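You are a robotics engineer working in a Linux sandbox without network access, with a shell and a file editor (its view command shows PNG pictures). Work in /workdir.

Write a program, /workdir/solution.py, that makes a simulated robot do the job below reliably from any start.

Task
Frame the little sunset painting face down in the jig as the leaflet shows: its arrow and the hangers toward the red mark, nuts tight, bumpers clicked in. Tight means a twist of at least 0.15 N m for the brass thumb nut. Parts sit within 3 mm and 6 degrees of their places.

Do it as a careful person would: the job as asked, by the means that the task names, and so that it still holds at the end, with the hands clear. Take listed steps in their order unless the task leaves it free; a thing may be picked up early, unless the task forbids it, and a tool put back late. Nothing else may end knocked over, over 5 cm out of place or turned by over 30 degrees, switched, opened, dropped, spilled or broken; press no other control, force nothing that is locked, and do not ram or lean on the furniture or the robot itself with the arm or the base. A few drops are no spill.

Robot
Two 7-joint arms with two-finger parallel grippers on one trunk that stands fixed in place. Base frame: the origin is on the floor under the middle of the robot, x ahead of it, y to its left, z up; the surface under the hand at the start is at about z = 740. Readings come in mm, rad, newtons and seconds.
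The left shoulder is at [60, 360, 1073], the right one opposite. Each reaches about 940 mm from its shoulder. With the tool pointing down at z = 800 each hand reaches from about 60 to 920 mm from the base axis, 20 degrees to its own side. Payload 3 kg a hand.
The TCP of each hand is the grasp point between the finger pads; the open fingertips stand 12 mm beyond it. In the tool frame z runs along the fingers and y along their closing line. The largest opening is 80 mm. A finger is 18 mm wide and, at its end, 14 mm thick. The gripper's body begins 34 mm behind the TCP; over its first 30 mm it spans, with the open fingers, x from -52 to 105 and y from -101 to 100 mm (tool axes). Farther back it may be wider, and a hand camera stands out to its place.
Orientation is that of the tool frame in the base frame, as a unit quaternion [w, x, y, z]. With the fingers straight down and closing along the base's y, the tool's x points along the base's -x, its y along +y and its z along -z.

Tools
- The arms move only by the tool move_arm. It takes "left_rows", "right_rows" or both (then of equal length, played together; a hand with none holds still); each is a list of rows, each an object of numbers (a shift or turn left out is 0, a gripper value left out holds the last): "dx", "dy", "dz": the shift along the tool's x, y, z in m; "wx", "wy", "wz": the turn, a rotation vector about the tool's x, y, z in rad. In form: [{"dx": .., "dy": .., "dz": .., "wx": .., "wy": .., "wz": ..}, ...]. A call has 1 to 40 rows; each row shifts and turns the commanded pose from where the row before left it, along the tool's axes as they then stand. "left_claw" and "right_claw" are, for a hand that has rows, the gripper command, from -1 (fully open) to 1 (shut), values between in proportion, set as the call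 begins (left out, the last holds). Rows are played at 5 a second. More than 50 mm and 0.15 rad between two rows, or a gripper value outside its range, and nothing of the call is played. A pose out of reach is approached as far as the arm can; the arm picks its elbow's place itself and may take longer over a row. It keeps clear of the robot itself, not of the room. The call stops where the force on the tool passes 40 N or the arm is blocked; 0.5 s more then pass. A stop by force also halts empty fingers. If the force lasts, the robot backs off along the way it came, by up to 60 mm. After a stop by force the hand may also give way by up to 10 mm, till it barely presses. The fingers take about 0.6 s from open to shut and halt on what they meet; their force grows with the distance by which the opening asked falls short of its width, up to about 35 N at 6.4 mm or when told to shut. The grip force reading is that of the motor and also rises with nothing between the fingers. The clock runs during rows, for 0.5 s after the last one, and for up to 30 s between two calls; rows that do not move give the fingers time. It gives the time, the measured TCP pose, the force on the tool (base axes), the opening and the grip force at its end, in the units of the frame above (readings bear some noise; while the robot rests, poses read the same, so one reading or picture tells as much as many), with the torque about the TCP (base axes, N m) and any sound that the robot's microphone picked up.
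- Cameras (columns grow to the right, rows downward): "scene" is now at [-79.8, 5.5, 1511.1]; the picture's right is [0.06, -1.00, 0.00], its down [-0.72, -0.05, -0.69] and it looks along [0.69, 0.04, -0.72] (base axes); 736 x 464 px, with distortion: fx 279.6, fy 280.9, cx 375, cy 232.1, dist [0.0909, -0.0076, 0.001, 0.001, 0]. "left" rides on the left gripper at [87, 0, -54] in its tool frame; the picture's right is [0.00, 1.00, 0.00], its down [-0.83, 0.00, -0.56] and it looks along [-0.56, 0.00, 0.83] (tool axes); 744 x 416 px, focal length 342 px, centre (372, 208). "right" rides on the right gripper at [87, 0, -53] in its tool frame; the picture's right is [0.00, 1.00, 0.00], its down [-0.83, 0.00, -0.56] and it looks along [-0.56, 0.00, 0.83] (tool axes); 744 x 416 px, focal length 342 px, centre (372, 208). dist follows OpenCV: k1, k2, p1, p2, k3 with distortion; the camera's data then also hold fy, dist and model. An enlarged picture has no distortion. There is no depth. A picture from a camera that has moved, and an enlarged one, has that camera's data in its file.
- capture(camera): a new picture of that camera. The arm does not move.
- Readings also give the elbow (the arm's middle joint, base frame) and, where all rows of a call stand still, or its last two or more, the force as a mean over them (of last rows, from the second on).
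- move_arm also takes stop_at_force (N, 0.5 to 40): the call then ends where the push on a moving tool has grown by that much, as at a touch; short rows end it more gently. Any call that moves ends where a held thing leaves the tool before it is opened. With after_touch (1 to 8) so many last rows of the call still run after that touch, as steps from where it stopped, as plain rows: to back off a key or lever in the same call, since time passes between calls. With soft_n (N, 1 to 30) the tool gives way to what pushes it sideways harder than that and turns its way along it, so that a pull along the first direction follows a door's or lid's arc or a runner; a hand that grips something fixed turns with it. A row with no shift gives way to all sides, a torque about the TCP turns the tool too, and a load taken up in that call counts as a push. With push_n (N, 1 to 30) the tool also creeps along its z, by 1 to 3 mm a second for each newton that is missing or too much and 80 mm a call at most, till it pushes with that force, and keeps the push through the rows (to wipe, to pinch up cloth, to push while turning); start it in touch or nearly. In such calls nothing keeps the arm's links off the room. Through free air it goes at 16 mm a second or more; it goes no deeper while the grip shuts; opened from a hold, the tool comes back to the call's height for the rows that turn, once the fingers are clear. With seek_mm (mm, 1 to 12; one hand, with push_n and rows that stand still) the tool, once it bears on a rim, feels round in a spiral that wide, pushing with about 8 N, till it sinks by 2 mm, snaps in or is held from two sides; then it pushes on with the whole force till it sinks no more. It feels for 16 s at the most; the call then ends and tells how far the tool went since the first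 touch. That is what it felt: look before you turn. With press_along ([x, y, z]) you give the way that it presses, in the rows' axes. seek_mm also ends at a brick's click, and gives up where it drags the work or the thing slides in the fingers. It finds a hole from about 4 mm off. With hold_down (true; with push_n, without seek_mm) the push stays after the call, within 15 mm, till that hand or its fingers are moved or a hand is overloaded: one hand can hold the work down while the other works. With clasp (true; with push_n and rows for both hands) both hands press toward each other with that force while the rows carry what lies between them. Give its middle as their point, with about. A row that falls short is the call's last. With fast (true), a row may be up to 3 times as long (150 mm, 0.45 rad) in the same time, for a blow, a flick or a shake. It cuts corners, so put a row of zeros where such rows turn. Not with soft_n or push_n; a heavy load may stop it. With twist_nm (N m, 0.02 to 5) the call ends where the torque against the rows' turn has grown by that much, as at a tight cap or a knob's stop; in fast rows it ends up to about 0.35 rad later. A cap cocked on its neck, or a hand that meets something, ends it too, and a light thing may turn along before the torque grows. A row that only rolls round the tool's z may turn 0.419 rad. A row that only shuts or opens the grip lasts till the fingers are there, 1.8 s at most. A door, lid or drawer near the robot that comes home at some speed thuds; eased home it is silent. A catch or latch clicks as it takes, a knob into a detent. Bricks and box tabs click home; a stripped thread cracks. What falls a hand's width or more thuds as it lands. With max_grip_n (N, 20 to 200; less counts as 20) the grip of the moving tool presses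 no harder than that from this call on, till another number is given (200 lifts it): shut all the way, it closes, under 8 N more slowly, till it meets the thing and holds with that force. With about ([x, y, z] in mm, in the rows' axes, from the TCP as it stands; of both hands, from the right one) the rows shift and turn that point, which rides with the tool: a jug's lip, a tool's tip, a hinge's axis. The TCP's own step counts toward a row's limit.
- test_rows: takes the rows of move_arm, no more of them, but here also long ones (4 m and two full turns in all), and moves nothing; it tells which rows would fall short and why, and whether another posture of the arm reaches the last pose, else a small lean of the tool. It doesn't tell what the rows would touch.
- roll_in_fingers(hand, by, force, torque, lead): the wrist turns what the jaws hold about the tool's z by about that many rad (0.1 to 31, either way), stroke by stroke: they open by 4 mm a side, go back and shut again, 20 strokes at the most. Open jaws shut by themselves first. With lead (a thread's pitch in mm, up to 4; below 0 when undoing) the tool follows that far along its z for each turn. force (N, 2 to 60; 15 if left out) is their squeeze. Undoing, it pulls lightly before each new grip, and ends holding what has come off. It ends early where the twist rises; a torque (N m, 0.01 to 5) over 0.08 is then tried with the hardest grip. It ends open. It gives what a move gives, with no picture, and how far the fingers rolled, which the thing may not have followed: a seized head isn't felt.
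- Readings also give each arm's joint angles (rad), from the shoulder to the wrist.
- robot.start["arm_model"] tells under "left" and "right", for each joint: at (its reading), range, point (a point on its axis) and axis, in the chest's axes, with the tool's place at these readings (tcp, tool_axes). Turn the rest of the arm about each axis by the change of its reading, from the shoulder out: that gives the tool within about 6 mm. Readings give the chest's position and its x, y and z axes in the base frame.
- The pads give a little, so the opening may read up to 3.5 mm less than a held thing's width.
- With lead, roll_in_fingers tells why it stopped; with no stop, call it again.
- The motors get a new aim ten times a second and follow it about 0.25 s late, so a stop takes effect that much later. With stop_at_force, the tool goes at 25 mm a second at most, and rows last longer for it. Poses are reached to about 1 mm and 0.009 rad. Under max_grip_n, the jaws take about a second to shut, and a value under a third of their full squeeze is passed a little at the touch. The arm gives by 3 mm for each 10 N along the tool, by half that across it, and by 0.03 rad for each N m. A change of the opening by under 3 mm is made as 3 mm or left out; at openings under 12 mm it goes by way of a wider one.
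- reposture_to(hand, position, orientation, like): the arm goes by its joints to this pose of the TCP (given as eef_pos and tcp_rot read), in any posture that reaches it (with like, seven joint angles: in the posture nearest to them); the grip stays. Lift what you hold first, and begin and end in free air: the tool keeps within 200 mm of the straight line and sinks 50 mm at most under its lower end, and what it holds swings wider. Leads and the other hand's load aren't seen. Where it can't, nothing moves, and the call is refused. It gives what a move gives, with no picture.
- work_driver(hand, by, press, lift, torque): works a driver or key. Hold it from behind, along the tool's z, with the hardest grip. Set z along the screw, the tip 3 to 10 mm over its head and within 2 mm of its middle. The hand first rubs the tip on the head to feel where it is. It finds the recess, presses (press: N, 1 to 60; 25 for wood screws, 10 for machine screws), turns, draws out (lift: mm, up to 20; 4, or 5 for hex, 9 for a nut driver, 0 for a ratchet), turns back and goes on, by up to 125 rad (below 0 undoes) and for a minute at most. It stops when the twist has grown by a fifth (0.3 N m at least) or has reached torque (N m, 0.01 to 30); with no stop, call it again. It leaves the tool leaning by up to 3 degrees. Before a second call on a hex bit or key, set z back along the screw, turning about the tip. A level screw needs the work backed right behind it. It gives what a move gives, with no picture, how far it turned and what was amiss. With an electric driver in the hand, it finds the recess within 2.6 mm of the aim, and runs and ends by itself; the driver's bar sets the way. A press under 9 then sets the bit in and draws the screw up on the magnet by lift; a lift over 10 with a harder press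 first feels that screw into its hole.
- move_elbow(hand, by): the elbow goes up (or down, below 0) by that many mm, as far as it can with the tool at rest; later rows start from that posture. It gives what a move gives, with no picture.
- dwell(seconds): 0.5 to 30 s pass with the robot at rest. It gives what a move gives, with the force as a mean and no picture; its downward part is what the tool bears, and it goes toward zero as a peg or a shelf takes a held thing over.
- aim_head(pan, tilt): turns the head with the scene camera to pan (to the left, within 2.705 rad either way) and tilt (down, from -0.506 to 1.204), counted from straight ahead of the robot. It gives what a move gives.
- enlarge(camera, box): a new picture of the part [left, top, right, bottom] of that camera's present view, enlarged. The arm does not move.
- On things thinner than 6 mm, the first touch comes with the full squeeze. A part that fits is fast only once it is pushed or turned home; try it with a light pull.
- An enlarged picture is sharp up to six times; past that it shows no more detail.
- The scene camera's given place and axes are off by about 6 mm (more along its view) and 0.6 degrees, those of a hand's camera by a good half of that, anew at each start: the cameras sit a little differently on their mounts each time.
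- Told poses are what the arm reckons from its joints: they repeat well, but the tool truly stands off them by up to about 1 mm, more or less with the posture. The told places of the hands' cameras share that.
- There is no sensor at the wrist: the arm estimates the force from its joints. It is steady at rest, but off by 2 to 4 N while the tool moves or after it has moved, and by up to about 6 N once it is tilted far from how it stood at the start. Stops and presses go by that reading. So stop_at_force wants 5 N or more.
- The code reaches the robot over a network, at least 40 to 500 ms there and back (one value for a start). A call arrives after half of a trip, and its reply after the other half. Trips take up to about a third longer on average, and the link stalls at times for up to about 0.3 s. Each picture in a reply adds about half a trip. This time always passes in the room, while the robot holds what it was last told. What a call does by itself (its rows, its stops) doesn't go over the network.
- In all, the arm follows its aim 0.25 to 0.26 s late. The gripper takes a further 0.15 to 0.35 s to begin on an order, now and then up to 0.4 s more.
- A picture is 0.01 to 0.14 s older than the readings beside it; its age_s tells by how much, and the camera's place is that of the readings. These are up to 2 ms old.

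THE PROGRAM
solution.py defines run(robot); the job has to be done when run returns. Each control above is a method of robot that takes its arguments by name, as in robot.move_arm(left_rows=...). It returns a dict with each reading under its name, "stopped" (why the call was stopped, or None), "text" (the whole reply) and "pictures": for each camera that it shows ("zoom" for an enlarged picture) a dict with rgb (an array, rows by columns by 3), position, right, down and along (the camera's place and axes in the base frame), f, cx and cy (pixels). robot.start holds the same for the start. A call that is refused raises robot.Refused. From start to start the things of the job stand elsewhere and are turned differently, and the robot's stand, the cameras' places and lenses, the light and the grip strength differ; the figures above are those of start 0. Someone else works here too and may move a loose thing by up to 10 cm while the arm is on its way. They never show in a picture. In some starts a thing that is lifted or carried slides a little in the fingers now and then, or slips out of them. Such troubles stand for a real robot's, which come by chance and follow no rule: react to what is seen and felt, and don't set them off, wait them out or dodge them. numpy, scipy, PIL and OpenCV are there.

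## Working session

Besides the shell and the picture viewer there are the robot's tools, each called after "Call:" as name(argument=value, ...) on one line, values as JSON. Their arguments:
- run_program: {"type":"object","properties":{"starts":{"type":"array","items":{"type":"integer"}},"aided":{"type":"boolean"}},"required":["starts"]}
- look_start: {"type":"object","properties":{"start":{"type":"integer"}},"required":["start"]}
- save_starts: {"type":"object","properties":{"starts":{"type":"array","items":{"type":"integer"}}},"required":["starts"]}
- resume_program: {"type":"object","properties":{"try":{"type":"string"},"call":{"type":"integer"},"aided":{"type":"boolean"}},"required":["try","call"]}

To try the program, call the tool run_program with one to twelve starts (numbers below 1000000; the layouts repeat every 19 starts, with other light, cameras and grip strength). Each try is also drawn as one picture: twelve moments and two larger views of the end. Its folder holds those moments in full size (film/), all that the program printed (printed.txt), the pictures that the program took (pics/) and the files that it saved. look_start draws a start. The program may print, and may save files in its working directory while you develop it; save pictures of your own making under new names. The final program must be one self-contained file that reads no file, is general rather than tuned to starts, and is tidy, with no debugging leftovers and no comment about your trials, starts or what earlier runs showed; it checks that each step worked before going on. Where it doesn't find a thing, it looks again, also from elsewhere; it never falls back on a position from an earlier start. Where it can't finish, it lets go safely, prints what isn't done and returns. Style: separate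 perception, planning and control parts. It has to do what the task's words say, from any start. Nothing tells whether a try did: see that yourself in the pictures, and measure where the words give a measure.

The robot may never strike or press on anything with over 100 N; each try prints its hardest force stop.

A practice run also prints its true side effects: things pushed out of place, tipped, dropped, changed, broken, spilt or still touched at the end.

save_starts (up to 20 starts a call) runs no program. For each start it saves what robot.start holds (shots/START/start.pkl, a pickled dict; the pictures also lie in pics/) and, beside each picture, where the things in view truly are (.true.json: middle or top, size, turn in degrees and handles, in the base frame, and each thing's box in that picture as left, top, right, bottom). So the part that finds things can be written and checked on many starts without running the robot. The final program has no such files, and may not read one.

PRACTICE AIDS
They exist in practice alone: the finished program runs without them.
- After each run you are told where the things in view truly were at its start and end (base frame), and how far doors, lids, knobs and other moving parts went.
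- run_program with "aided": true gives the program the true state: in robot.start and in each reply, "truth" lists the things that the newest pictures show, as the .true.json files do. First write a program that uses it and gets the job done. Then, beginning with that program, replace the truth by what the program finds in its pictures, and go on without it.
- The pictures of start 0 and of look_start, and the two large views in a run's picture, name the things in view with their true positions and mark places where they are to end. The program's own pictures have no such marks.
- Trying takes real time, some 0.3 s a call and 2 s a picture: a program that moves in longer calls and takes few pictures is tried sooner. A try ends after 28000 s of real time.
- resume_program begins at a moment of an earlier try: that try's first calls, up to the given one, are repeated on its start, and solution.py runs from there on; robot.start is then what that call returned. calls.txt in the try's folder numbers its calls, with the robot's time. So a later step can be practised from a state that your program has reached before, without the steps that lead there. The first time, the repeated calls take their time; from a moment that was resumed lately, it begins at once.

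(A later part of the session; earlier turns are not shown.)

```bash
cd /workdir && cat src/c_parts.py; grep -n "CHECKPOINT\|DRAG\|Setback\|STOP" runs/039_start47/log.txt | cut -c1-170
```

```text
# =============================================================================
# The kit and the hand. A part's z points up once it is built in.
# =============================================================================

SIDEWAYS = from_axes(X, Z, -Y)  # lays an outline drawn in x and z out along y
JIG_THICKNESS = 12.0
FRAME_HALF = np.array([90.0, 115.5])
BAR_WIDTH, BAR_HEIGHT, LIP_HEIGHT = 26.0, 21.0, 4.6
STUD_INSET, STUD_TOP, THREAD_PITCH = 12.9, 41.0, 0.8
POCKET_INSET = 21.5  # from the frame's corner along the mitre
HOLE_OFFSET, HOLE_DEPTH = 62.0, 8.0
PAINTING_HALF, PAINTING_THICKNESS, CROSSBAR = np.array([63.5, 89.0]), 16.0, 20.0
FINGER_TIP = 12.0


def jig_shape():
    """Origin in the middle of the felt, x toward the red mark."""
    shape = Shape(4)
    shape.prism(rectangle((-120.2, 120.2), (-145.3, 145.3)), (-JIG_THICKNESS, 0), rounding=1, rims=(0.1, 1))
    shape.mark(rectangle((-90.6, 90.6), (-116.2, 116.2)), 0)
    shape.mark([(100, -14.2), (117.2, 0), (100, 14.2)], 0, weight=3)
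    for sx, sy in itertools.product((-1, 1), repeat=2):
        for inner, sign, span, pose in ((91.0, sx, (-sy * 71.2, -sy * 133.9), SIDEWAYS),
                                        (116.55, sy, (sx * 50.6, sx * 91), from_axes(Y, Z, X))):
            profile = np.array([(0, 0), (17.5, 0), (17.5, 12.8), (3, 12.8), (0, 8)]) + (inner, 0)
            shape.prism(profile * (sign, 1), sorted(span), pose=pose)
        shape.mark(circle(3.8, sx * 100.5, sy * 126.1, 16), 13.3)
    return shape.finish()


def bar_shape(half, holes=False, hangers=False):
    """Origin in the middle of the outer lower edge, y toward the inside of the frame."""
    shape = Shape(2.5)
    corner, along, into = np.array([half, 0]), unit([-1, 1]), unit([-1, -1])
    pocket = corner + along * POCKET_INSET
    end = np.array([corner, pocket - 3.86 * along, pocket - 6.56 * along + 11.15 * into,
                    pocket + 6.56 * along + 11.15 * into, pocket + 3.86 * along, corner + (-BAR_WIDTH, BAR_WIDTH)])
    shape.prism(np.vstack([end, end[::-1] * (-1, 1)]), (LIP_HEIGHT, BAR_HEIGHT), rims=(0.3, 1))
    shape.prism([(half, 0), (half - 32, 32), (32 - half, 32), (-half, 0)], (0, LIP_HEIGHT),
                rounding=1, rims=(1, 0.3))
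    shape.lathe([(2.5, BAR_HEIGHT), (2.5, STUD_TOP - 2), (1.2, STUD_TOP)], 0, STUD_INSET, 12, rims=(1, 0, 0.5))
    for side in (-1, 1):
        if holes:
            shape.mark(circle(7.27, side * HOLE_OFFSET, STUD_INSET), BAR_HEIGHT)
        if hangers:
            shape.solid(box_corners((side * 52, side * 72), (3, 23), (BAR_HEIGHT, BAR_HEIGHT + 5)))
    return shape.finish()


def peg_shape():
    shape = Shape(1)
    shape.prism([(0, -3.15), (10.9, -6), (10.9, 6), (0, 3.15), (-10.9, 6), (-10.9, -6)], (-6.5, 6.5),
                rounding=0.6, pieces=((0, 1, 2, 3), (3, 4, 5, 0)))
    return shape.finish()


def clip_shape():
    """Origin under the hole, x toward the long end."""
    shape = Shape(1)
    shape.prism(rectangle((-16.7, 25.3), (-7, 7)), (0, 5.7), rounding=0.4)
    shape.prism([(-16.7, 0), (-16.7, -5.3), (-14.9, -5.3), (-13.6, -2), (-13.6, 0)], (-7, 7),
                pose=SIDEWAYS, rounding=0.3)
    shape.mark(circle(3, sides=16), 5.7, weight=2)
    shape.mark(circle(3, sides=16), 0, -Z, weight=2)
    return shape.finish()


def nut_shape():
    """Origin under the boss."""
    shape = Shape(1)
    shape.lathe([(9.55, 3.2), (10.9, 4), (10.9, 9.4), (9.75, 11)], rims=(1, 0.3, 0.3, 1))
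    shape.lathe([(4.75, 0), (5.35, 0.6), (5.35, 3.2)], sides=24, rims=(1, 0.3, 0.5))
    shape.mark(circle(2.86, sides=16), 11, weight=2)
    shape.mark(circle(3.46, sides=16), 0, -Z, weight=2)
    return shape.finish()


def bumper_shape():
    shape = Shape(1)
    shape.lathe([(6, -8.5), (7, -7.5), (7, 7.5), (6, 8.5)], sides=24, rims=(1, 0.3, 0.3, 1))
    return shape.finish()


def painting_shape():
    """Origin in the middle of the painted face, z toward its back, x along the arrow."""
    shape = Shape(4)
    (x, y), back, canvas = PAINTING_HALF, PAINTING_THICKNESS, 4.0
    shape.prism(rectangle((-x, x), (-y, y)), (0, back), rounding=0.8, rims=(1, 0.3))
    shape.solids.clear()
    shape.solid(box_corners((-x, x), (-y, y), (0, canvas)))
    shape.solid(box_corners((-44.5, 44.5), (-CROSSBAR / 2, CROSSBAR / 2), (0, back)))
    shape.mark(rectangle((1 - x, x - 1), (1 - y, y - 1)), back)
    shape.mark([(29.5, 0), (8, 7.2), (8, 2), (-28.5, 2), (-28.5, -2), (8, -2), (8, -7.2)], back, weight=2)
    for side in (-1, 1):
        shape.solid(box_corners((side * 44.5, side * x), (-y, y), (0, back)))
        shape.solid(box_corners((-x, x), (side * 70, side * y), (0, back)))
        shape.mark(rectangle((-44.5, 44.5), (side * CROSSBAR / 2, side * 70)), back)
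    return shape.finish()


def rack_shape():
    shape = Shape(3)
    shape.prism(rectangle((-60, 60), (-50, 50)), (0, 8), rounding=0.5)
    for side in (-1, 1):
        shape.prism(rectangle((-56, 56), (side * 36.3, side * 46.7)), (8, 32), rounding=0.5, rims=(0.5, 1))
    return shape.finish()


def board_shape():
    shape = Shape(4)
    shape.prism(rectangle((-75, 75), (-125, 125)), (0, 8), rounding=1, rims=(0.3, 1))
    shape.prism(rectangle((38, 60), (-70, 115)), (8, 16), rounding=0.5, rims=(0.5, 1))
    return shape.finish()


def easel_kit_shape():
    """The kit of the next work place: a tray of parts, and a canvas that stands behind it."""
    shape = Shape(4)
    shape.prism(rectangle((-100, 100), (-95, 95)), (0, 8), rounding=0.5, rims=(0.3, 1))
    shape.prism(rectangle((146, 205), (-66, 54)), (0, 8), rounding=0.5, rims=(0.3, 1))
    shape.prism(rectangle((167.5, 183.5), (-97, 81)), (10, 137), rounding=0.8)
    shape.solid(box_corners((-95, 78), (-84, 95), (0, 36)))
    shape.solid(box_corners((0, 80), (0, 80), (0, 80)))
    return shape.finish()


def leaflet_shape():
    """Origin in the middle of the foot, x up the sheet."""
    shape = Shape(6)
    shape.prism(rectangle((0, 306), (-214.5, 214.5)), (-8, 0), rims=(0, 1))
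    for x in (7.5, 96.5, 185, 274):
        shape.edge((x, -205, 0), (x, 205, 0), Z, Z)
    for x, y in ((7.5, -205), (96.5, -102.5), (7.5, 0), (96.5, 102.5), (7.5, 205)):
        shape.edge((x, y, 0), (274, y, 0), Z, Z)
    shape.mark(rectangle((11, 80.5), (-144.5, -60.5)), 0, weight=3)
    return shape.finish()


@functools.lru_cache(maxsize=None)
def finger_shape(opening, margin=0.0):
    """Both fingers in the tool's frame, grown by a margin."""
    shape = Shape(1.5)
    half, tip = 8.4 + margin, 10.5 + margin
    corner = [(half - 2.6 + 2.6 * math.cos(a), tip - 2.6 + 2.6 * math.sin(a)) for a in np.radians([0, 30, 60, 90])]
    pad = [(half, -6.5), *corner, *[(-x, z) for x, z in corner[::-1]], (-half, -6.5)]
    for side in (-1, 1):
        def span(inner, outer):
            return side * (opening / 2 + np.array([inner - margin, outer + margin]))
        shape.loft([ring(pad, y) for y in sorted(-span(-0.2, 14.5))], pose=SIDEWAYS, smooth=True)
        shape.solid(box_corners((-half + 3, half - 3), span(0, 14), (tip - 1, FINGER_TIP + margin)))
        shape.loft([ring(rectangle((-half - 3.1, half + 3.1), span(22.3, 30.2)), -33),
                    ring(rectangle((-half - 0.35, half + 0.35), span(7.85, 15.5)), -6.5)], rims=(0, 1))
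    return shape.finish()


def palm_shape():
    """The gripper's body with camera and wrist, in the tool's frame."""
    shape = Shape(4)
    shape.loft([ring(rectangle((-27, 27), (-101, 101)), -98), ring(rectangle((-22, 22), (-101, 101)), -46),
                ring(rectangle((-15, 15), (-98, 98)), -33)])
    shape.prism(rectangle((-53, -20), (-22, 22)), (-82, -45))
    shape.prism([(20, -82), (85, -82), (105, -67), (85, -45), (67, -58), (20, -70)], (-19, 19), pose=SIDEWAYS)
    shape.prism(circle(50, sides=8), (-240, -98))
    return shape.finish()


JIG, RACK, BOARD, LEAFLET, PALM = jig_shape(), rack_shape(), board_shape(), leaflet_shape(), palm_shape()
EASEL_KIT = easel_kit_shape()
HANGER_BAR = bar_shape(FRAME_HALF[1], hangers=True)
DRILLED_BAR = bar_shape(FRAME_HALF[1], holes=True)
SHORT_BAR = bar_shape(FRAME_HALF[0])
PEG, CLIP, NUT, BUMPER, PAINTING = peg_shape(), clip_shape(), nut_shape(), bumper_shape(), painting_shape()
BARS = (HANGER_BAR, DRILLED_BAR, SHORT_BAR)
NAMES = {HANGER_BAR: "hanger bar", DRILLED_BAR: "drilled bar", SHORT_BAR: "short bar", PEG: "peg", CLIP: "clip",
         NUT: "nut", BUMPER: "bumper", PAINTING: "painting", RACK: "rack", BOARD: "board", JIG: "jig",
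         LEAFLET: "leaflet", EASEL_KIT: "easel kit"}
KIT = {HANGER_BAR: 1, DRILLED_BAR: 1, SHORT_BAR: 2, PEG: 4, PAINTING: 1, CLIP: 4, NUT: 4, BUMPER: 2}
CAMERA = from_axes(Y, unit([-0.8267, 0, -0.5627]), unit([-0.5627, 0, 0.8267]), (86.6, 0, -54))  # in the tool's frame

# The ways in which a small part can lie: how it is tipped, and the headings that tell it apart.
LIES = {
    PEG: [(tip, range(0, 180, 12)) for tip in (np.eye(4), turn(X, 90), turn(Y, 90))],
    CLIP: [(tip, range(0, 360, 8)) for tip in (turn(Y, 7), turn(X, 180), turn(X, 90), turn(X, -90))],
    NUT: [(np.eye(4), [0]), (turn(X, 180), [0])] + [(turn(Y, a), range(0, 360, 30)) for a in (30, 55, 90)],
    BUMPER: [(np.eye(4), [0]), (turn(Y, 90), range(0, 180, 15))],
}
ROUND = (NUT, BUMPER)


def stances(shape, side):
    """The directions in a part's frame that point up when it rests on level ground, each with the
    quarter turns that it then lacks to stand upright. Round parts may lie with a given side up."""
    if shape is PEG:
        return [(sign * axis, lack) for sign in (1, -1) for axis, lack in ((Z, 0), (Y, 1), (X, 1))]
    if shape is CLIP:
        return [(turn(Y, 7)[2, :3], 0), (Y, 1), (-Y, 1), (-Z, 2)]
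    if shape in ROUND:
        side = unit(side * (1, 1, 0) + (1e-9, 0, 0))
        return [(Z, 0), (side, 1), (-side, 1), (-Z, 2 if shape is NUT else 0)]
    return [(Z, 0), (-Z, 2)]


def stance(body):
    """The nearest stance of a body, the quarter turns that it lacks, and the angle to it."""
    up = body.pose[2, :3]
    nearest, lack = max(stances(body.shape, up), key=lambda pair: pair[0] @ up)
    return nearest, lack, angle_between(nearest, up)


def alike(body, pose):
    """Of the poses in which a body looks the same, the one nearest to a given pose."""
    if body.shape in ROUND:
        axis = body.pose[:3, 2] * (-1 if body.shape is BUMPER and body.pose[:3, 2] @ pose[:3, 2] < 0 else 1)
        return placed(swing(pose[:3, 2], axis) @ pose, body.pose[:3, 3])
    twins = [np.eye(4)] + [turn(axis, 180) for axis in (X, Y, Z) if body.shape is PEG]
    return min((body.pose @ twin for twin in twins), key=lambda twin: angle_apart(twin, pose))


def set_down(shape, attitude, spot):
    """The body in an attitude with its middle over a spot and its lowest point on it."""
    corners = carry(placed(attitude, (0, 0, 0)), shape.corners)
    middle = attitude[:3, :3] @ shape.middle
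    return Body(shape, placed(attitude, np.asarray(spot) - (middle[0], middle[1], corners[:, 2].min())))


def laid_flat(body, ground):
    """The body in its nearest stance on the ground."""
    return set_down(body.shape, body.pose @ swing(stance(body)[0], body.pose[2, :3]), (*body.middle[:2], ground))


2:CHECKPOINT survey call 46 t=61.5 real=477
8:STOP[58] reposture_to stopped (left hand): the held thing left the tool; the commanded pose is now the measured one
11:Setback: the clip slipped out of the fingers.
18:STOP[82] move_arm stopped in row 12 (left hand): the held thing left the tool; the commanded pose is now the measured one
26:Setback: the hanger bar does not go down into the jig.
65:CHECKPOINT bars call 218 t=381.8 real=729
136:CHECKPOINT pegs call 390 t=651.5 real=940
158:CHECKPOINT painting call 444 t=745.8 real=1013
215:CHECKPOINT clips call 604 t=987.6 real=1200
230:STOP[683] roll_in_fingers the twist at the wrist rose to the torque asked for
243:STOP[712] move_arm stopped in row 3 (left hand): it sank and bears again, or is held from two sides; the commanded pose is now th
251:STOP[764] roll_in_fingers the twist at the wrist rose to the torque asked for
270:STOP[851] roll_in_fingers the twist at the wrist rose to the torque asked for
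280:STOP[869] move_arm stopped in row 2 (left hand): the held thing left the tool; the commanded pose is now the measured one
282:Setback: the nut slipped out of the fingers.
283:[879 d173] DRAG nut [569. 198. 758.] left lean 0
287:[887 d175] DRAG nut [568. 198. 758.] left lean 0
296:Setback: something is in the way of the nut.
303:Setback: something is in the way of the nut.
317:STOP[972] reposture_to stopped (left hand): the held thing left the tool; the commanded pose is now the measured one
320:Setback: the nut slipped out of the fingers.
331:[1008 d202] DRAG nut [580. -86. 747.] right lean 0
335:[1016 d204] DRAG nut [580. -86. 749.] right lean 0
341:[1027 d207] DRAG nut [581. -84. 742.] right lean 0
345:[1035 d209] DRAG nut [580. -86. 747.] right lean 0
351:[1046 d212] DRAG nut [581. -84. 742.] right lean 0
355:[1054 d214] DRAG nut [580. -86. 746.] right lean 0
361:[1065 d217] DRAG nut [581. -84. 742.] right lean 0
365:[1073 d219] DRAG nut [580. -86. 745.] right lean 0
371:[1084 d222] DRAG nut [580. -84. 742.] right lean 0
377:[1095 d225] DRAG nut [583. -84. 745.] right lean 0
399:STOP[1192] roll_in_fingers the twist at the wrist rose to the torque asked for
404:CHECKPOINT nuts call 1198 t=2182.3 real=2611
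430:[1261 d256] DRAG bumper [ 917. -156.  748.] right lean 36
436:Setback: the bumper is not where it was.
437:[1283 d260] DRAG bumper [ 918. -156.  748.] right lean 36
443:Setback: the bumper is not where it was.
444:[1304 d264] DRAG bumper [ 919. -157.  748.] right lean 36
450:Setback: the bumper is not where it was.
451:[1325 d268] DRAG bumper [ 919. -157.  748.] right lean 36
457:Setback: the bumper is not where it was.
458:[1346 d272] DRAG bumper [ 926. -153.  748.] right lean 46
464:Setback: the bumper is not where it was.
465:[1363 d275] DRAG bumper [ 924. -156.  748.] right lean 46
471:Setback: the bumper is not where it was.
472:[1380 d278] DRAG bumper [ 924. -156.  748.] right lean 46
478:Setback: the bumper is not where it was.
479:[1397 d281] DRAG bumper [ 925. -156.  748.] right lean 46
```

```bash
cd /workdir && sed -n 278,445p runs/039_start47/log.txt | cut -c1-150
```

```text
  closed 20.3 21.8 [-0.03 -0.    0.17]
  d171_load_nut s=0.98 [ 0.  -0.1 -0.   0.   0.   0. ]
STOP[869] move_arm stopped in row 2 (left hand): the held thing left the tool; the commanded pose is now the measured one
[870 d171] ! [515. 178. 867.]
Setback: the nut slipped out of the fingers.
[879 d173] DRAG nut [569. 198. 758.] left lean 0
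  d174_examine_nut s=0.79 [ -0.1  -1.4  11.    1.5 180.   -0. ]
[883 d174] nut [569. 197. 758.] right lean 46 w22 -> (array([582., -80., 762.]), 12)
  d175_examine_nut s=0.80 [ 0.4  1.5 -0.  -0.   0.  -0. ]
[887 d175] DRAG nut [568. 198. 758.] left lean 0
  d176_examine_nut s=0.78 [-0.1 -1.7  0.  -0.  -0.  -0. ]
  touch -0.26 -4.0 [-3.  -1.6  9.1]
  dragged [  0.57 -19.09  -0.06] [ -0. -20.   0.] [-1.1  2.7 10.3]
  d177_examine_nut s=0.79 [-0.3  5.8 -0.  -0.  -0.   0. ]
[901 d177] nut [569. 183. 758.] right lean 46 w22 -> (array([582., -80., 762.]), 12)
  d178_examine_nut s=0.80 [ 0.1  1.7 -0.   0.   0.  -0. ]
  d179_examine_nut s=0.78 [ 0.1  0.  -0.  -0.   0.   0. ]
[909 d179] ! [569. 185. 758.]
Setback: something is in the way of the nut.
[919 d181] nut [570. 185. 758.] left lean 0 w22 -> ('nut', 0)
  d182_examine_nut s=0.79 [ -0.9  -1.6  11.    7.6 179.8   0. ]
[922 d182] nut [569. 183. 758.] right lean 46 w22 -> (array([582., -80., 762.]), 12)
  d183_examine_nut s=0.80 [-0.1  1.4 -0.  -0.   0.  -0. ]
  d184_examine_nut s=0.77 [-0.1  0.1 -0.  -0.   0.  -0. ]
[929 d184] ! [569. 185. 758.]
Setback: something is in the way of the nut.
[939 d186] nut [570. 185. 758.] left lean 0 w22 -> ('nut', 0)
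  d187_examine_nut s=0.79 [ -0.8  -1.5  11.    2.8 180.    0. ]
[942 d187] nut [569. 184. 758.] right lean 46 w22 -> (array([582., -80., 762.]), 12)
  d188_examine_nut s=0.78 [ 0.   1.1 -0.  -0.   0.   0. ]
  d189_examine_nut s=0.78 [-0.1  0.2 -0.   0.   0.   0. ]
  closed 20.6 21.87 [-1.67  0.    1.15]
  d190_load_nut s=0.84 [-0.6 -0.1 -4.4 -0.1  5.4 -0. ]
  d191_examine_nut s=0.82 [-0.   4.7 -0.  -2.1  0.  -0. ]
[959 d191] nut [577. -78. 760.] left lean 46 w22 -> (array([577., -82., 754.]), 12)
  d192_examine_nut s=0.60 [ 0.  -0.9  1.2  4.7 -0.   0. ]
  d193_examine_nut s=0.72 [-0.  -0.1 -0.4 -4.6  0.  -0. ]
  closed 19.6 21.87 [-1.76 -0.    1.6 ]
  d194_load_nut s=0.82 [-0.3  0.1  0.3  0.3  0.   0. ]
STOP[972] reposture_to stopped (left hand): the held thing left the tool; the commanded pose is now the measured one
HEARD[972] thud
[973 d194] ! [574. -89. 869.]
Setback: the nut slipped out of the fingers.
[983 d196] nut [562. -76. 754.] left lean 0 w22 -> ('nut', 0)
  d197_examine_nut s=0.82 [  0.5  -0.8  11.  -86.5 157.9  -0. ]
[986 d197] nut [561. -76. 754.] right lean 46 w22 -> (array([582., -80., 762.]), 12)
  d198_examine_nut s=0.80 [-0.3  0.3  0.  -0.   0.  -0. ]
  d199_examine_nut s=0.79 [ 0.2  0.1 -0.  -0.  -0.   0. ]
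  closed 20.3 21.87 [-0.74 -0.    0.77]
  d200_load_nut s=0.80 [ 0.6 -0.2 -0.7  0.1 -0.1 -0. ]
  d201_examine_nut s=0.81 [ 1.2  2.1 -2.5 -3.1  1.8  0. ]
[1003 d201] nut [582. -83. 760.] left lean 46 w22 -> (array([577., -82., 754.]), 12)
  d202_examine_nut s=0.71 [12.4 -5.7  2.4 -3.7 -2.8  0. ]
[1008 d202] DRAG nut [580. -86. 747.] right lean 0
  d203_examine_nut s=0.74 [-6.3  3.2 -1.3  1.2  1.1 -0. ]
[1012 d203] nut [582. -85. 753.] left lean 46 w22 -> (array([578., -83., 752.]), 9)
  d204_examine_nut s=0.73 [ 4.  -2.   1.5 -1.  -1.4  0. ]
[1016 d204] DRAG nut [580. -86. 749.] right lean 0
  d205_examine_nut s=0.90 [-10.5   3.9  -0.1   3.4   3.1   0. ]
[1020 d205] nut [580. -84. 760.] left lean 46 w22 -> (array([577., -82., 754.]), 12)
  d206_examine_nut s=0.64 [   0.7    1.2   13.2 -154.6   91.6    0. ]
[1024 d206] nut [579. -86. 760.] left lean 46 w22 -> (array([578., -82., 752.]), 12)
  d207_examine_nut s=0.67 [15.7 -9.2  2.4 -2.1 -3.4 -0. ]
[1027 d207] DRAG nut [581. -84. 742.] right lean 0
  d208_examine_nut s=0.90 [ -14.2   10.1   12.2  -75.5 -158.9   -0. ]
[1031 d208] nut [580. -83. 760.] left lean 46 w22 -> (array([577., -82., 754.]), 12)
  d209_examine_nut s=0.73 [-13.6   2.4   1.1   3.1   3.8   0. ]
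[1035 d209] DRAG nut [580. -86. 747.] right lean 0
  d210_examine_nut s=0.90 [13.6 -2.4 -0.  -3.2 -3.8 -0. ]
[1039 d210] nut [580. -83. 760.] left lean 46 w22 -> (array([577., -82., 754.]), 12)
  d211_examine_nut s=0.64 [ -0.5  -1.5  13.4 168.6 -61.7  -0. ]
[1043 d211] nut [579. -86. 760.] left lean 46 w22 -> (array([578., -82., 752.]), 12)
  d212_examine_nut s=0.62 [-16.9   5.9   2.5   1.7   3.5   0. ]
[1046 d212] DRAG nut [581. -84. 742.] right lean 0
  d213_examine_nut s=0.89 [ 15.7  -7.1  11.9  52.4 168.2   0. ]
[1050 d213] nut [580. -84. 760.] left lean 46 w22 -> (array([577., -82., 754.]), 12)
  d214_examine_nut s=0.75 [14.6 -1.2  1.1 -2.5 -4.6 -0. ]
[1054 d214] DRAG nut [580. -86. 746.] right lean 0
  d215_examine_nut s=0.71 [-7.4  1.4 -1.3  1.7  1.4  0. ]
[1058 d215] nut [582. -85. 753.] left lean 46 w22 -> (array([578., -83., 752.]), 9)
  d216_examine_nut s=0.61 [  -6.1    1.2   14.4  -68.2 -163.    -0. ]
[1062 d216] nut [579. -86. 760.] left lean 46 w22 -> (array([578., -82., 752.]), 12)
  d217_examine_nut s=0.67 [-15.4   8.7   2.4   2.5   3.4   0. ]
[1065 d217] DRAG nut [581. -84. 742.] right lean 0
  d218_examine_nut s=0.90 [ 13.8  -9.8  12.1  85.2 153.8   0. ]
[1069 d218] nut [580. -83. 760.] left lean 46 w22 -> (array([577., -82., 754.]), 12)
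  d219_examine_nut s=0.75 [14.8 -4.7  1.2 -3.4 -3.9 -0. ]
[1073 d219] DRAG nut [580. -86. 745.] right lean 0
  d220_examine_nut s=0.90 [-14.8   4.9   0.    3.5   3.9   0. ]
[1077 d220] nut [580. -84. 760.] left lean 46 w22 -> (array([577., -82., 754.]), 12)
  d221_examine_nut s=0.63 [   0.6    1.3   13.3 -159.    83.7    0. ]
[1081 d221] nut [579. -86. 760.] left lean 46 w22 -> (array([578., -82., 752.]), 12)
  d222_examine_nut s=0.65 [16.1 -8.1  2.4 -2.1 -3.4 -0. ]
[1084 d222] DRAG nut [580. -84. 742.] right lean 0
  d223_examine_nut s=0.90 [ -14.7    9.1   12.1  -80.1 -156.8   -0. ]
[1088 d223] nut [580. -84. 760.] left lean 46 w22 -> (array([577., -82., 754.]), 12)
  d224_examine_nut s=0.63 [ -0.7  -1.4  13.4 161.9 -77.6  -0. ]
[1092 d224] nut [579. -86. 760.] left lean 46 w22 -> (array([578., -82., 752.]), 12)
  d225_examine_nut s=0.70 [ -12.3    6.5   15.6   26.1 -173.    -0. ]
[1095 d225] DRAG nut [583. -84. 745.] right lean 0
  d226_examine_nut s=0.91 [ -8.8 -11.1   1.1   0.4  -5.3  -0. ]
[1099 d226] nut [580. -83. 760.] left lean 46 w22 -> (array([577., -82., 754.]), 12)
  d227_examine_nut s=0.76 [-1.1  1.2 -0.4  0.2  0.2  0. ]
  d228_examine_nut s=0.74 [-0.   0.   0.1 -0.1 -0.1  0. ]
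  closed 19.6 21.87 [-1.61 -0.    1.4 ]
  d229_load_nut s=0.78 [ 0.4  0.3  0.5 -0.1 -0.1  0. ]
  d230_examine_nut s=0.90 [-1.3 -2.  -0.  -0.   0.   0. ]
[1117 d230] nut [577. -84. 754.] left lean 0 w22 -> ('nut', 0)
  d231_examine_nut s=0.86 [-0.3 -0.1  0.   0.  -0.  -0. ]
  d232_examine_nut s=0.93 [ 0.4 -0.   0.   0.  -0.   0. ]
  closed 20.3 21.8 [0.12 0.   0.54]
  d233_load_nut s=0.94 [ 0.9  0.4  0.   0.1 -0.1  0. ]
  d234_load_nut s=0.96 [ 0.  -0.   0.   0.  -0.1  0. ]
  d235_sighted_hanger_bar s=0.86 [ 0.7  0.1 -0.   0.  -0.   0.1]
  enter True [-0.32  0.39 -0.21] 9.9 0.6
  d236_sighted_hanger_bar s=0.86 [-0.4  0.  -0.   0.  -0.  -0. ]
  d237_seated_nut s=0.89 [-0.1  0.1  5.   0.2 -0.3 -0. ]
  seated 4.99
  d238_sighted_hanger_bar s=0.91 [ 0.   0.1 -0.   0.  -0.  -0. ]
  d239_seated_nut s=0.92 [-0.1  0.1  4.9  0.2 -0.2 -0. ]
  nut 4.94 clip 0.77 0.35
STOP[1192] roll_in_fingers the twist at the wrist rose to the torque asked for
  screw 0.3 True the twist at the wrist rose to the
  d240_sighted_hanger_bar s=0.97 [-0.   0.2 -0.   0.  -0.  -0.2]
  d241_seated_nut s=0.84 [ 0.4 -0.1  0.9  0.3  0.  -0. ]
  nut 0.92 clip 0.81 0.39
CHECKPOINT nuts call 1198 t=2182.3 real=2611
[1198 d241] bumper [ 511. -166.  748.] right lean 46 w17 -> (array([ 581., -223.,  759.]), 0)
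  d242_examine_bumper s=0.92 [-0.   0.4 -0.5 -1.3 -0.1 -0. ]
  d243_examine_bumper s=0.92 [ 0.  -0.2  0.1 -0.  -0.   0. ]
  closed 16.1 17 [ 0.36 -0.   -0.34]
  d244_load_bumper s=1.00 [ 0.3 -0.2  0.  -0.1 -0.1 -0. ]
  d245_examine_bumper s=0.85 [-4.5  0.7 -0.   0.   0.2  0. ]
[1216 d245] bumper [ 586. -223.  756.] right lean 46 w14 -> (array([ 581., -223.,  760.]), 12)
  d246_examine_bumper s=0.74 [ 0.4 -0.1 -0.4  0.   0.   0. ]
  d247_examine_bumper s=0.79 [-0.  -0.   0.  -0.  -0.1  0. ]
  closed 12.9 14.08 [-1.09  0.    0.42]
  d248_load_bumper s=0.82 [-0.1 -0.8  0.8 -0.   0.   0. ]
  d249_examine_bumper s=0.80 [-1.2 -1.1  0.   0.   0.   0. ]
[1233 d249] bumper [ 582. -222.  757.] right lean 0 w14 -> ('bumper', 0)
  d250_examine_bumper s=0.81 [ 0.4 -0.   0.  -0.   0.   0. ]
  d251_examine_bumper s=0.81 [-0.1 -0.  -0.   0.  -0.  -0. ]
  closed 12.6 14 [-0.06  0.    0.12]
  d252_load_bumper s=0.93 [ 0.  -0.4 -1.   1.2 -0.   0. ]
  d253_load_bumper s=0.84 [ 0.1  0.   0.   0.  -0.  -0. ]
  d254_sighted_drilled_bar s=0.82 [-2.1  0.  -0.  -0.   0.   0.1]
  enter True [ 0.2   0.44 -0.  ] 4.51 -0.3
HEARD[1257] snap
  press 14 13.7 788.8 snap
  d255_sighted_drilled_bar s=0.81 [ 0.4 -0.  -0.   0.   0.   0.2]
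  d256_seated_bumper s=0.85 [ 0.  -0.3  1.3  0.9  0.1  0. ]
  seated 1.3
[1261 d256] DRAG bumper [ 917. -156.  748.] right lean 36
  d257_examine_bumper s=0.91 [-0.  -0.7  0.2  0.3 -2.3  0. ]
  touch 1.73 -1.5 [0.6 0.  6.3]
  dragged [-44.83  30.33  -0.87] [-45.4   31.05   0.  ] [ 2.6 -0.1 -0.3]
  d258_examine_bumper s=0.00 [ 0.1 -0.8  1.4 -2.7 -0.2 -0. ]
[1274 d258] ! [ 873. -125.  748.]
Setback: the bumper is not where it was.
[1283 d260] DRAG bumper [ 918. -156.  748.] right lean 36
  d261_examine_bumper s=0.90 [ 0.  -0.2 -0.4  0.3  0.   0. ]
  touch 1.62 -1.5 [0.5 0.3 6. ]
  dragged [-44.94  30.31  -0.78] [-45.7  30.6   0. ] [2.  0.2 0.5]
  d262_examine_bumper s=0.00 [ 0.1 -1.4  1.1  0.3  0.  -0. ]
[1295 d262] ! [ 873. -126.  748.]
Setback: the bumper is not where it was.
[1304 d264] DRAG bumper [ 919. -157.  748.] right lean 36
  d265_examine_bumper s=0.90 [-0.   0.  -0.1  0.1  0.  -0. ]
```

```bash
cd /workdir && cat dev/mont.py; cat src/d_fit.py
```

```text
import sys,cv2,numpy as np
def mont(files,out,cols=2,scale=1.0,rot=False):
    ims=[cv2.imread(f) if isinstance(f,str) else f for f in files]
    if rot: ims=[i[::-1,::-1] for i in ims]
    ims=[cv2.resize(i,None,fx=scale,fy=scale,interpolation=cv2.INTER_AREA if scale<1 else cv2.INTER_CUBIC) for i in ims]
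    h=max(i.shape[0] for i in ims);w=max(i.shape[1] for i in ims)
    rows=-(-len(ims)//cols)
    o=np.zeros((rows*h,cols*w,3),np.uint8)
    for k,i in enumerate(ims):
        o[k//cols*h:k//cols*h+i.shape[0],k%cols*w:k%cols*w+i.shape[1]]=i
    cv2.imwrite(out,o)
if __name__=='__main__':
    mont(sys.argv[4:],sys.argv[1],int(sys.argv[2]),abs(float(sys.argv[3])),float(sys.argv[3])<0)


# =============================================================================
# Perception: pictures, and fitting shapes to the edges in them.
# =============================================================================

class View:
    """One picture without distortion, with the pose of its camera."""

    def __init__(self, picture, mount, opening):
        self.rgb = picture["rgb"].astype(np.float32)
        self.image = cv2.GaussianBlur(self.rgb, (0, 0), 0.7)
        self.size = np.array(self.rgb.shape[1::-1])
        self.focal = picture["f"]
        self.centre = np.array([picture["cx"], picture["cy"]]) - 0.5
        left, _, right = np.linalg.svd(np.column_stack([picture["right"], picture["down"], picture["along"]]))
        self.told = from_axes(*(left @ right).T, picture["position"])
        self.mount = mount
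        self.opening = opening  # of the fingers, which hide a part of the picture

    @property
    def pose(self):
        return self.told @ self.mount.correction

    @property
    def tool(self):
        return self.told @ self.mount.tool

    @property
    def screens(self):
        return [] if self.opening is None else [Body(finger_shape(round(self.opening), 1.0), self.tool)]

    @property
    def eye(self):
        return self.pose[:3, 3]

    def project(self, points):
        local = carry(inverse(self.pose), points)
        return self.focal * local[..., :2] / np.maximum(local[..., 2:], 1.0) + self.centre

    def rays(self, pixels):
        flat = (np.asarray(pixels, float) - self.centre) / self.focal
        return np.concatenate([flat, np.ones_like(flat[..., :1])], axis=-1) @ self.pose[:3, :3].T

    def onto(self, pixels, height):
        """Where pixels meet a level plane."""
        rays = self.rays(pixels)
        return self.eye + rays * ((height - self.eye[2]) / np.minimum(rays[..., 2:], -1e-3))

    def scale(self, points):
        """Pixels per mm at points."""
        return self.focal / np.maximum((points - self.eye) @ self.pose[:3, 2], 1.0)

    def shows(self, points, margin=3, screens=()):
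        """Which points are in the picture and not behind something."""
        pixels = self.project(points)
        shown = np.all((pixels > margin) & (pixels < self.size - 1 - margin), axis=1)
        shown &= (points - self.eye) @ self.pose[:3, 2] > 20
        for body in (*self.screens, *screens):
            if shown.any():
                shown[shown] = ~body.hides(points[shown], self.eye)
        return shown

    def white(self):
        """The colour of the bright grey things in the picture."""
        pixels = self.image[::4, ::4].reshape(-1, 3)
        grey = pixels[pixels.min(1) > 0.72 * pixels.max(1)]
        if len(grey) < 50:
            return np.full(3, 220.0)
        return np.median(grey[grey.min(1) >= np.percentile(grey.min(1), 80)], axis=0)

    @property
    def balanced(self):
        return self.image / self.white.astype(np.float32)

    def tints(self, points):
        """The colours at points, as shares of white."""
        return self.colours(self.project(points)) / self.white

    def colours(self, pixels):
        pixels = np.asarray(pixels, np.float32)
        if pixels.size == 0:
            return np.zeros(pixels.shape[:-1] + (3,), np.float32)
        grid = pixels.reshape(len(pixels), -1, 2)
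        found = cv2.remap(self.image, grid, None, cv2.INTER_LINEAR, borderMode=cv2.BORDER_REPLICATE)
        return found.reshape(pixels.shape[:-1] + (3,))


class Mount:
    """Where a camera and the tool that carries it truly are, seen from the camera's told pose."""

    def __init__(self):
        self.correction = np.eye(4)
        self.tool = inverse(CAMERA)


class Trace:
    """The edges of a body as one view should show them."""

    def __init__(self, view, body, screens=()):
        self.view, self.body = view, body
        chosen, local, outline = body.shape.visible(carry(inverse(body.pose), view.eye))
        shown = view.shows(carry(body.pose, local), screens=screens)
        self.chosen, self.local, self.outline = chosen[shown], local[shown], outline[shown]
        self.points = carry(body.pose, self.local)
        self.pixels = view.project(self.points)
        ahead = view.project(self.points + 0.1 * body.shape.tangents[self.chosen] @ body.pose[:3, :3].T)
        self.scale = view.scale(self.points)
        seen_length = np.linalg.norm(ahead - self.pixels, axis=1) / (0.1 * self.scale)
        self.along = unit(ahead - self.pixels)
        self.across = self.along[:, ::-1] * (-1, 1)
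        self.weights = body.shape.weights[self.chosen] * np.minimum(1.0, seen_length)

    def search(self, reach_mm):
        """For each sample, the offset in pixels of the likeliest edge, and its contrast."""
        if not len(self.pixels):
            return np.zeros(0), np.zeros(0)
        reach = np.clip(reach_mm * self.scale, 1.5, 45)
        steps = np.arange(-math.ceil(reach.max()) - 2, math.ceil(reach.max()) + 3)
        lines = self.pixels[:, None] + steps[None, :, None] * self.across[:, None]
        width = np.clip(0.4 * self.body.shape.spacing * self.scale, 1.0, 5.0)[:, None] * self.along
        profile = sum(self.view.colours(lines + k * width[:, None]) for k in (-1, -0.5, 0, 0.5, 1)) / 5
        slope = np.linalg.norm(profile[:, 2:] - profile[:, :-2], axis=2)
        contrast = slope / (profile[:, 1:-1].mean(2) + 25)
        before, here, after = slope[:, :-2], slope[:, 1:-1], slope[:, 2:]
        offsets = steps[2:-2] + 0.5 * (before - after) / np.minimum(before - 2 * here + after, -1e-6)
        peaks = (here >= before) & (here > after) & (np.abs(offsets) <= reach[:, None])
        merit = np.where(peaks, np.sqrt(contrast[:, 1:-1]), 0)
        merit *= np.exp(-0.5 * np.minimum((offsets / reach[:, None]) ** 2, 4) * 1.5)
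        best = (np.arange(len(merit)), merit.argmax(1))
        found = merit[best] > 0
        return np.where(found, offsets[best], 0), np.where(found, contrast[:, 1:-1][best], 0)

    def pull(self):
        """How each sample's pixel moves across its edge when its point moves in the base frame."""
        pose = self.view.pose
        flat = (self.pixels - self.view.centre) / self.view.focal
        local = np.c_[self.across, -np.sum(self.across * flat, axis=1)] * self.scale[:, None]
        return local @ pose[:3, :3].T

    def body_slopes(self):
        pull = self.pull() @ self.body.pose[:3, :3]
        return np.c_[pull, np.cross(self.local, pull)]

    def camera_slopes(self):
        pose = self.view.pose
        pull = self.pull() @ pose[:3, :3]
        return -np.c_[pull, np.cross(carry(inverse(pose), self.points), pull)]

    def trust(self, offsets, contrast, reach_mm):
        """The weight of each found edge in a fit, in 1 / pixels squared."""
        spread = np.maximum(0.45 * reach_mm * self.scale, 0.6)
        firm = np.clip((contrast - 0.02) / 0.12, 0, 1)
        return self.weights * firm / (1 + (offsets / spread) ** 2) / (0.5 + (0.15 * self.scale) ** 2)

    def agreement(self):
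        """The length of the edges that show where they should, and of those that should show,
        each spread over the directions across them."""
        offsets, contrast = self.search(0.9)
        near = np.exp(-0.5 * (offsets / np.hypot(0.3 * self.scale, 0.5)) ** 2)
        lengths = self.weights * self.body.shape.spacing * np.where(self.outline, 1.0, 0.6)
        across = unit(self.pull()[:, :2])
        shown = lengths * near * np.clip((contrast - 0.025) / 0.06, 0, 1)
        return [(across.T * weights) @ across for weights in (shown, lengths)]


@dataclass
class Prior:
    """What is known of a pose beforehand: its spread along and about some axes, in mm and degrees."""
    pose: np.ndarray
    along: tuple = (30, 30, 30)
    about: tuple = (30, 30, 30)
    axes: np.ndarray = field(default_factory=lambda: np.eye(3))

    def terms(self, body):
        """The normal equations that pull a step of the body toward the prior."""
        rotation, middle = body.pose[:3, :3], body.shape.middle
        error = np.r_[body.middle - carry(self.pose, middle),
                      Rotation.from_matrix(rotation @ self.pose[:3, :3].T).as_rotvec()]
        slopes = np.kron(np.eye(2), rotation)
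        slopes[:3, 3:] = rotation @ np.cross(np.eye(3), middle).T
        whiten = np.kron(np.eye(2), self.axes.T) / np.r_[self.along, np.radians(self.about)][:, None]
        slopes = whiten @ slopes
        return slopes.T @ slopes, -slopes.T @ whiten @ error


def lying(pose, height=0.3):
    """The prior of a thing that lies on a level surface."""
    return Prior(pose, (50, 50, height), (0.02, 0.02, 60))


@dataclass
class Match:
    """A body fitted to views. support is the share of its edges that show, evidence their length in mm."""
    body: Body
    support: float
    evidence: float
    balance: float
    supports: np.ndarray
    slacks: np.ndarray

    @property
    def merit(self):
        return self.evidence * self.support ** 2


def fit(body, views, reaches, prior=None, screens=(), play=0.3, mounts=(), slacks=None):
    """Moves a copy of body, and the given mounts, till its edges lie on those in the views.
    Each view has a slack of about play mm, as the arm is not quite where it tells."""
    body, prior = Body(body.shape, body.pose), prior or Prior(body.pose)
    first = 6 + 6 * len(mounts)
    slacks = np.zeros((len(views), 3)) if slacks is None else np.array(slacks)

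    def traces():
        return [Trace(view, Body(body.shape, shift(*slack) @ body.pose), screens) for view, slack in zip(views, slacks)]

    for reach in reaches:
        normal = np.diag(np.r_[np.zeros(6), np.tile([1 / 25] * 3 + [1e4] * 3, len(mounts)),
                               np.full(slacks.size, 1 / play ** 2)])
        right = -np.diag(normal) * np.concatenate(
            [np.zeros(6), *(step_of(mount.correction) for mount in mounts), slacks.ravel()])
        normal[:6, :6], right[:6] = prior.terms(body)
        for k, trace in enumerate(traces()):
            offsets, contrast = trace.search(reach)
            slopes = np.zeros((len(offsets), len(right)))
            slopes[:, :6] = trace.body_slopes()
            slopes[:, first + 3 * k:first + 3 * k + 3] = trace.pull()
            if trace.view.mount in mounts:
                slopes[:, 6 + 6 * mounts.index(trace.view.mount):][:, :6] = trace.camera_slopes()
            weighted = slopes.T * trace.trust(offsets, contrast, reach)
            normal += weighted @ slopes
            right += weighted @ offsets
        step = np.linalg.solve(normal, right)
        body.pose = body.pose @ nudge(step[:6])
        for k, mount in enumerate(mounts):
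            mount.correction = mount.correction @ nudge(step[6 + 6 * k:12 + 6 * k])
        slacks += step[first:].reshape(-1, 3)
    tallies = np.array([trace.agreement() for trace in traces()]) + 1e-6 * np.eye(2) * [[[[0]], [[1]]]]
    shown, expected = np.trace(tallies, axis1=2, axis2=3).T
    shares = np.linalg.eigvals(np.linalg.solve(*tallies.sum(0)[::-1])).real
    return Match(body, shown.sum() / expected.sum(), shown.sum(), shares.min() / max(shares.max(), 1e-6),
                 shown / expected, slacks)


class EdgeField:
    """How strongly a square of a view shows an edge in each of eight directions."""

    def __init__(self, view, point, radius, density):
        scale = view.scale(point)
        self.zoom = min(1.0, density / scale)
        self.half = math.ceil(radius * scale * self.zoom) + 2
        self.centre = view.project(point)
        size = 2 * self.half + 1
        source = cv2.GaussianBlur(view.rgb, (0, 0), 0.7 / self.zoom) if self.zoom < 0.9 else view.image
        warp = np.c_[np.eye(2) * self.zoom, self.half - self.zoom * self.centre]
        patch = cv2.warpAffine(source, warp, (size, size), borderMode=cv2.BORDER_REPLICATE)
        dx, dy = (cv2.Sobel(patch, cv2.CV_32F, *order, scale=0.25) for order in ((1, 0), (0, 1)))
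        xx, xy, yy = (np.sum(a * b, axis=2) for a, b in ((dx, dx), (dx, dy), (dy, dy)))
        slopes = np.array([np.sqrt(np.maximum(c * c * xx + 2 * c * s * xy + s * s * yy, 0))
                           for c, s in circle(1, sides=16)[:8].tolist()]) / (patch.mean(2) + 25)
        strength = np.clip((slopes - 1.5 * np.roll(slopes, 4, axis=0) - 0.01) / 0.12, 0, 1) ** 0.7
        self.strength = np.array([cv2.GaussianBlur(layer, (0, 0), 0.6) for layer in strength]).ravel()
        self.size = size

    def scores(self, trace, shifts):
        """The mean strength under a trace for each shift of it, in pixels of this field."""
        keep = slice(None, None, 1 + len(trace.pixels) // 160)
        x, y = np.round((trace.pixels[keep] - self.centre) * self.zoom + self.half).astype(int).T
        layer = np.round(np.arctan2(*trace.across[keep].T[::-1]) * 8 / np.pi).astype(int) % 8
        places = ((layer * self.size + y) * self.size + x)[:, None] + shifts @ (1, self.size)
        weights = trace.weights[keep] * np.where(trace.outline[keep], 1.0, 0.6)
        return weights @ self.strength.take(places, mode="clip") / (weights.sum() + 3)


def slid(view, bodies, reach, screens=(), density=2.0):
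    """Slides each body level, by up to reach mm, to where its edges show best. Returns pairs of score and body."""
    point = np.mean([body.middle for body in bodies], axis=0)
    radius = max(1.15 * body.shape.radius + np.linalg.norm(body.middle - point) for body in bodies)
    edges = EdgeField(view, point, radius + reach, density)
    span = math.ceil(reach * view.scale(point) * edges.zoom)
    shifts = np.argwhere(np.hypot(*np.mgrid[-span:span + 1, -span:span + 1]) <= span) - span
    found = []
    for body in bodies:
        trace = Trace(view, body, screens)
        scores = edges.scores(trace, shifts)
        middle = body.middle
        offset = view.onto(view.project(middle) + shifts[scores.argmax()] / edges.zoom, middle[2]) - middle
        found.append((scores.max(), Body(body.shape, shift(*offset) @ body.pose)))
    return found


def best_first(pairs):
    return sorted(pairs, key=lambda pair: -pair[0])


def hunt(view, bodies, reach, screens=(), density=2.0):
    return best_first(slid(view, bodies, reach, screens, density))
```

```bash
cd /workdir && python3 -c "
import sys; sys.path.insert(0,'dev')
import cv2,glob,numpy as np
ims=[cv2.resize(cv2.imread(sorted(glob.glob(f'runs/039_start47/d{n}*.jpg'))[0]),(496,277)) for n in (201,202,203,205,206,207,177,178,179,257,258,260)]
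cv2.imwrite('/tmp/m.jpg',np.vstack([np.hstack(ims[i:i+3]) for i in range(0,12,3)]))"
```

```text
(no output)
```

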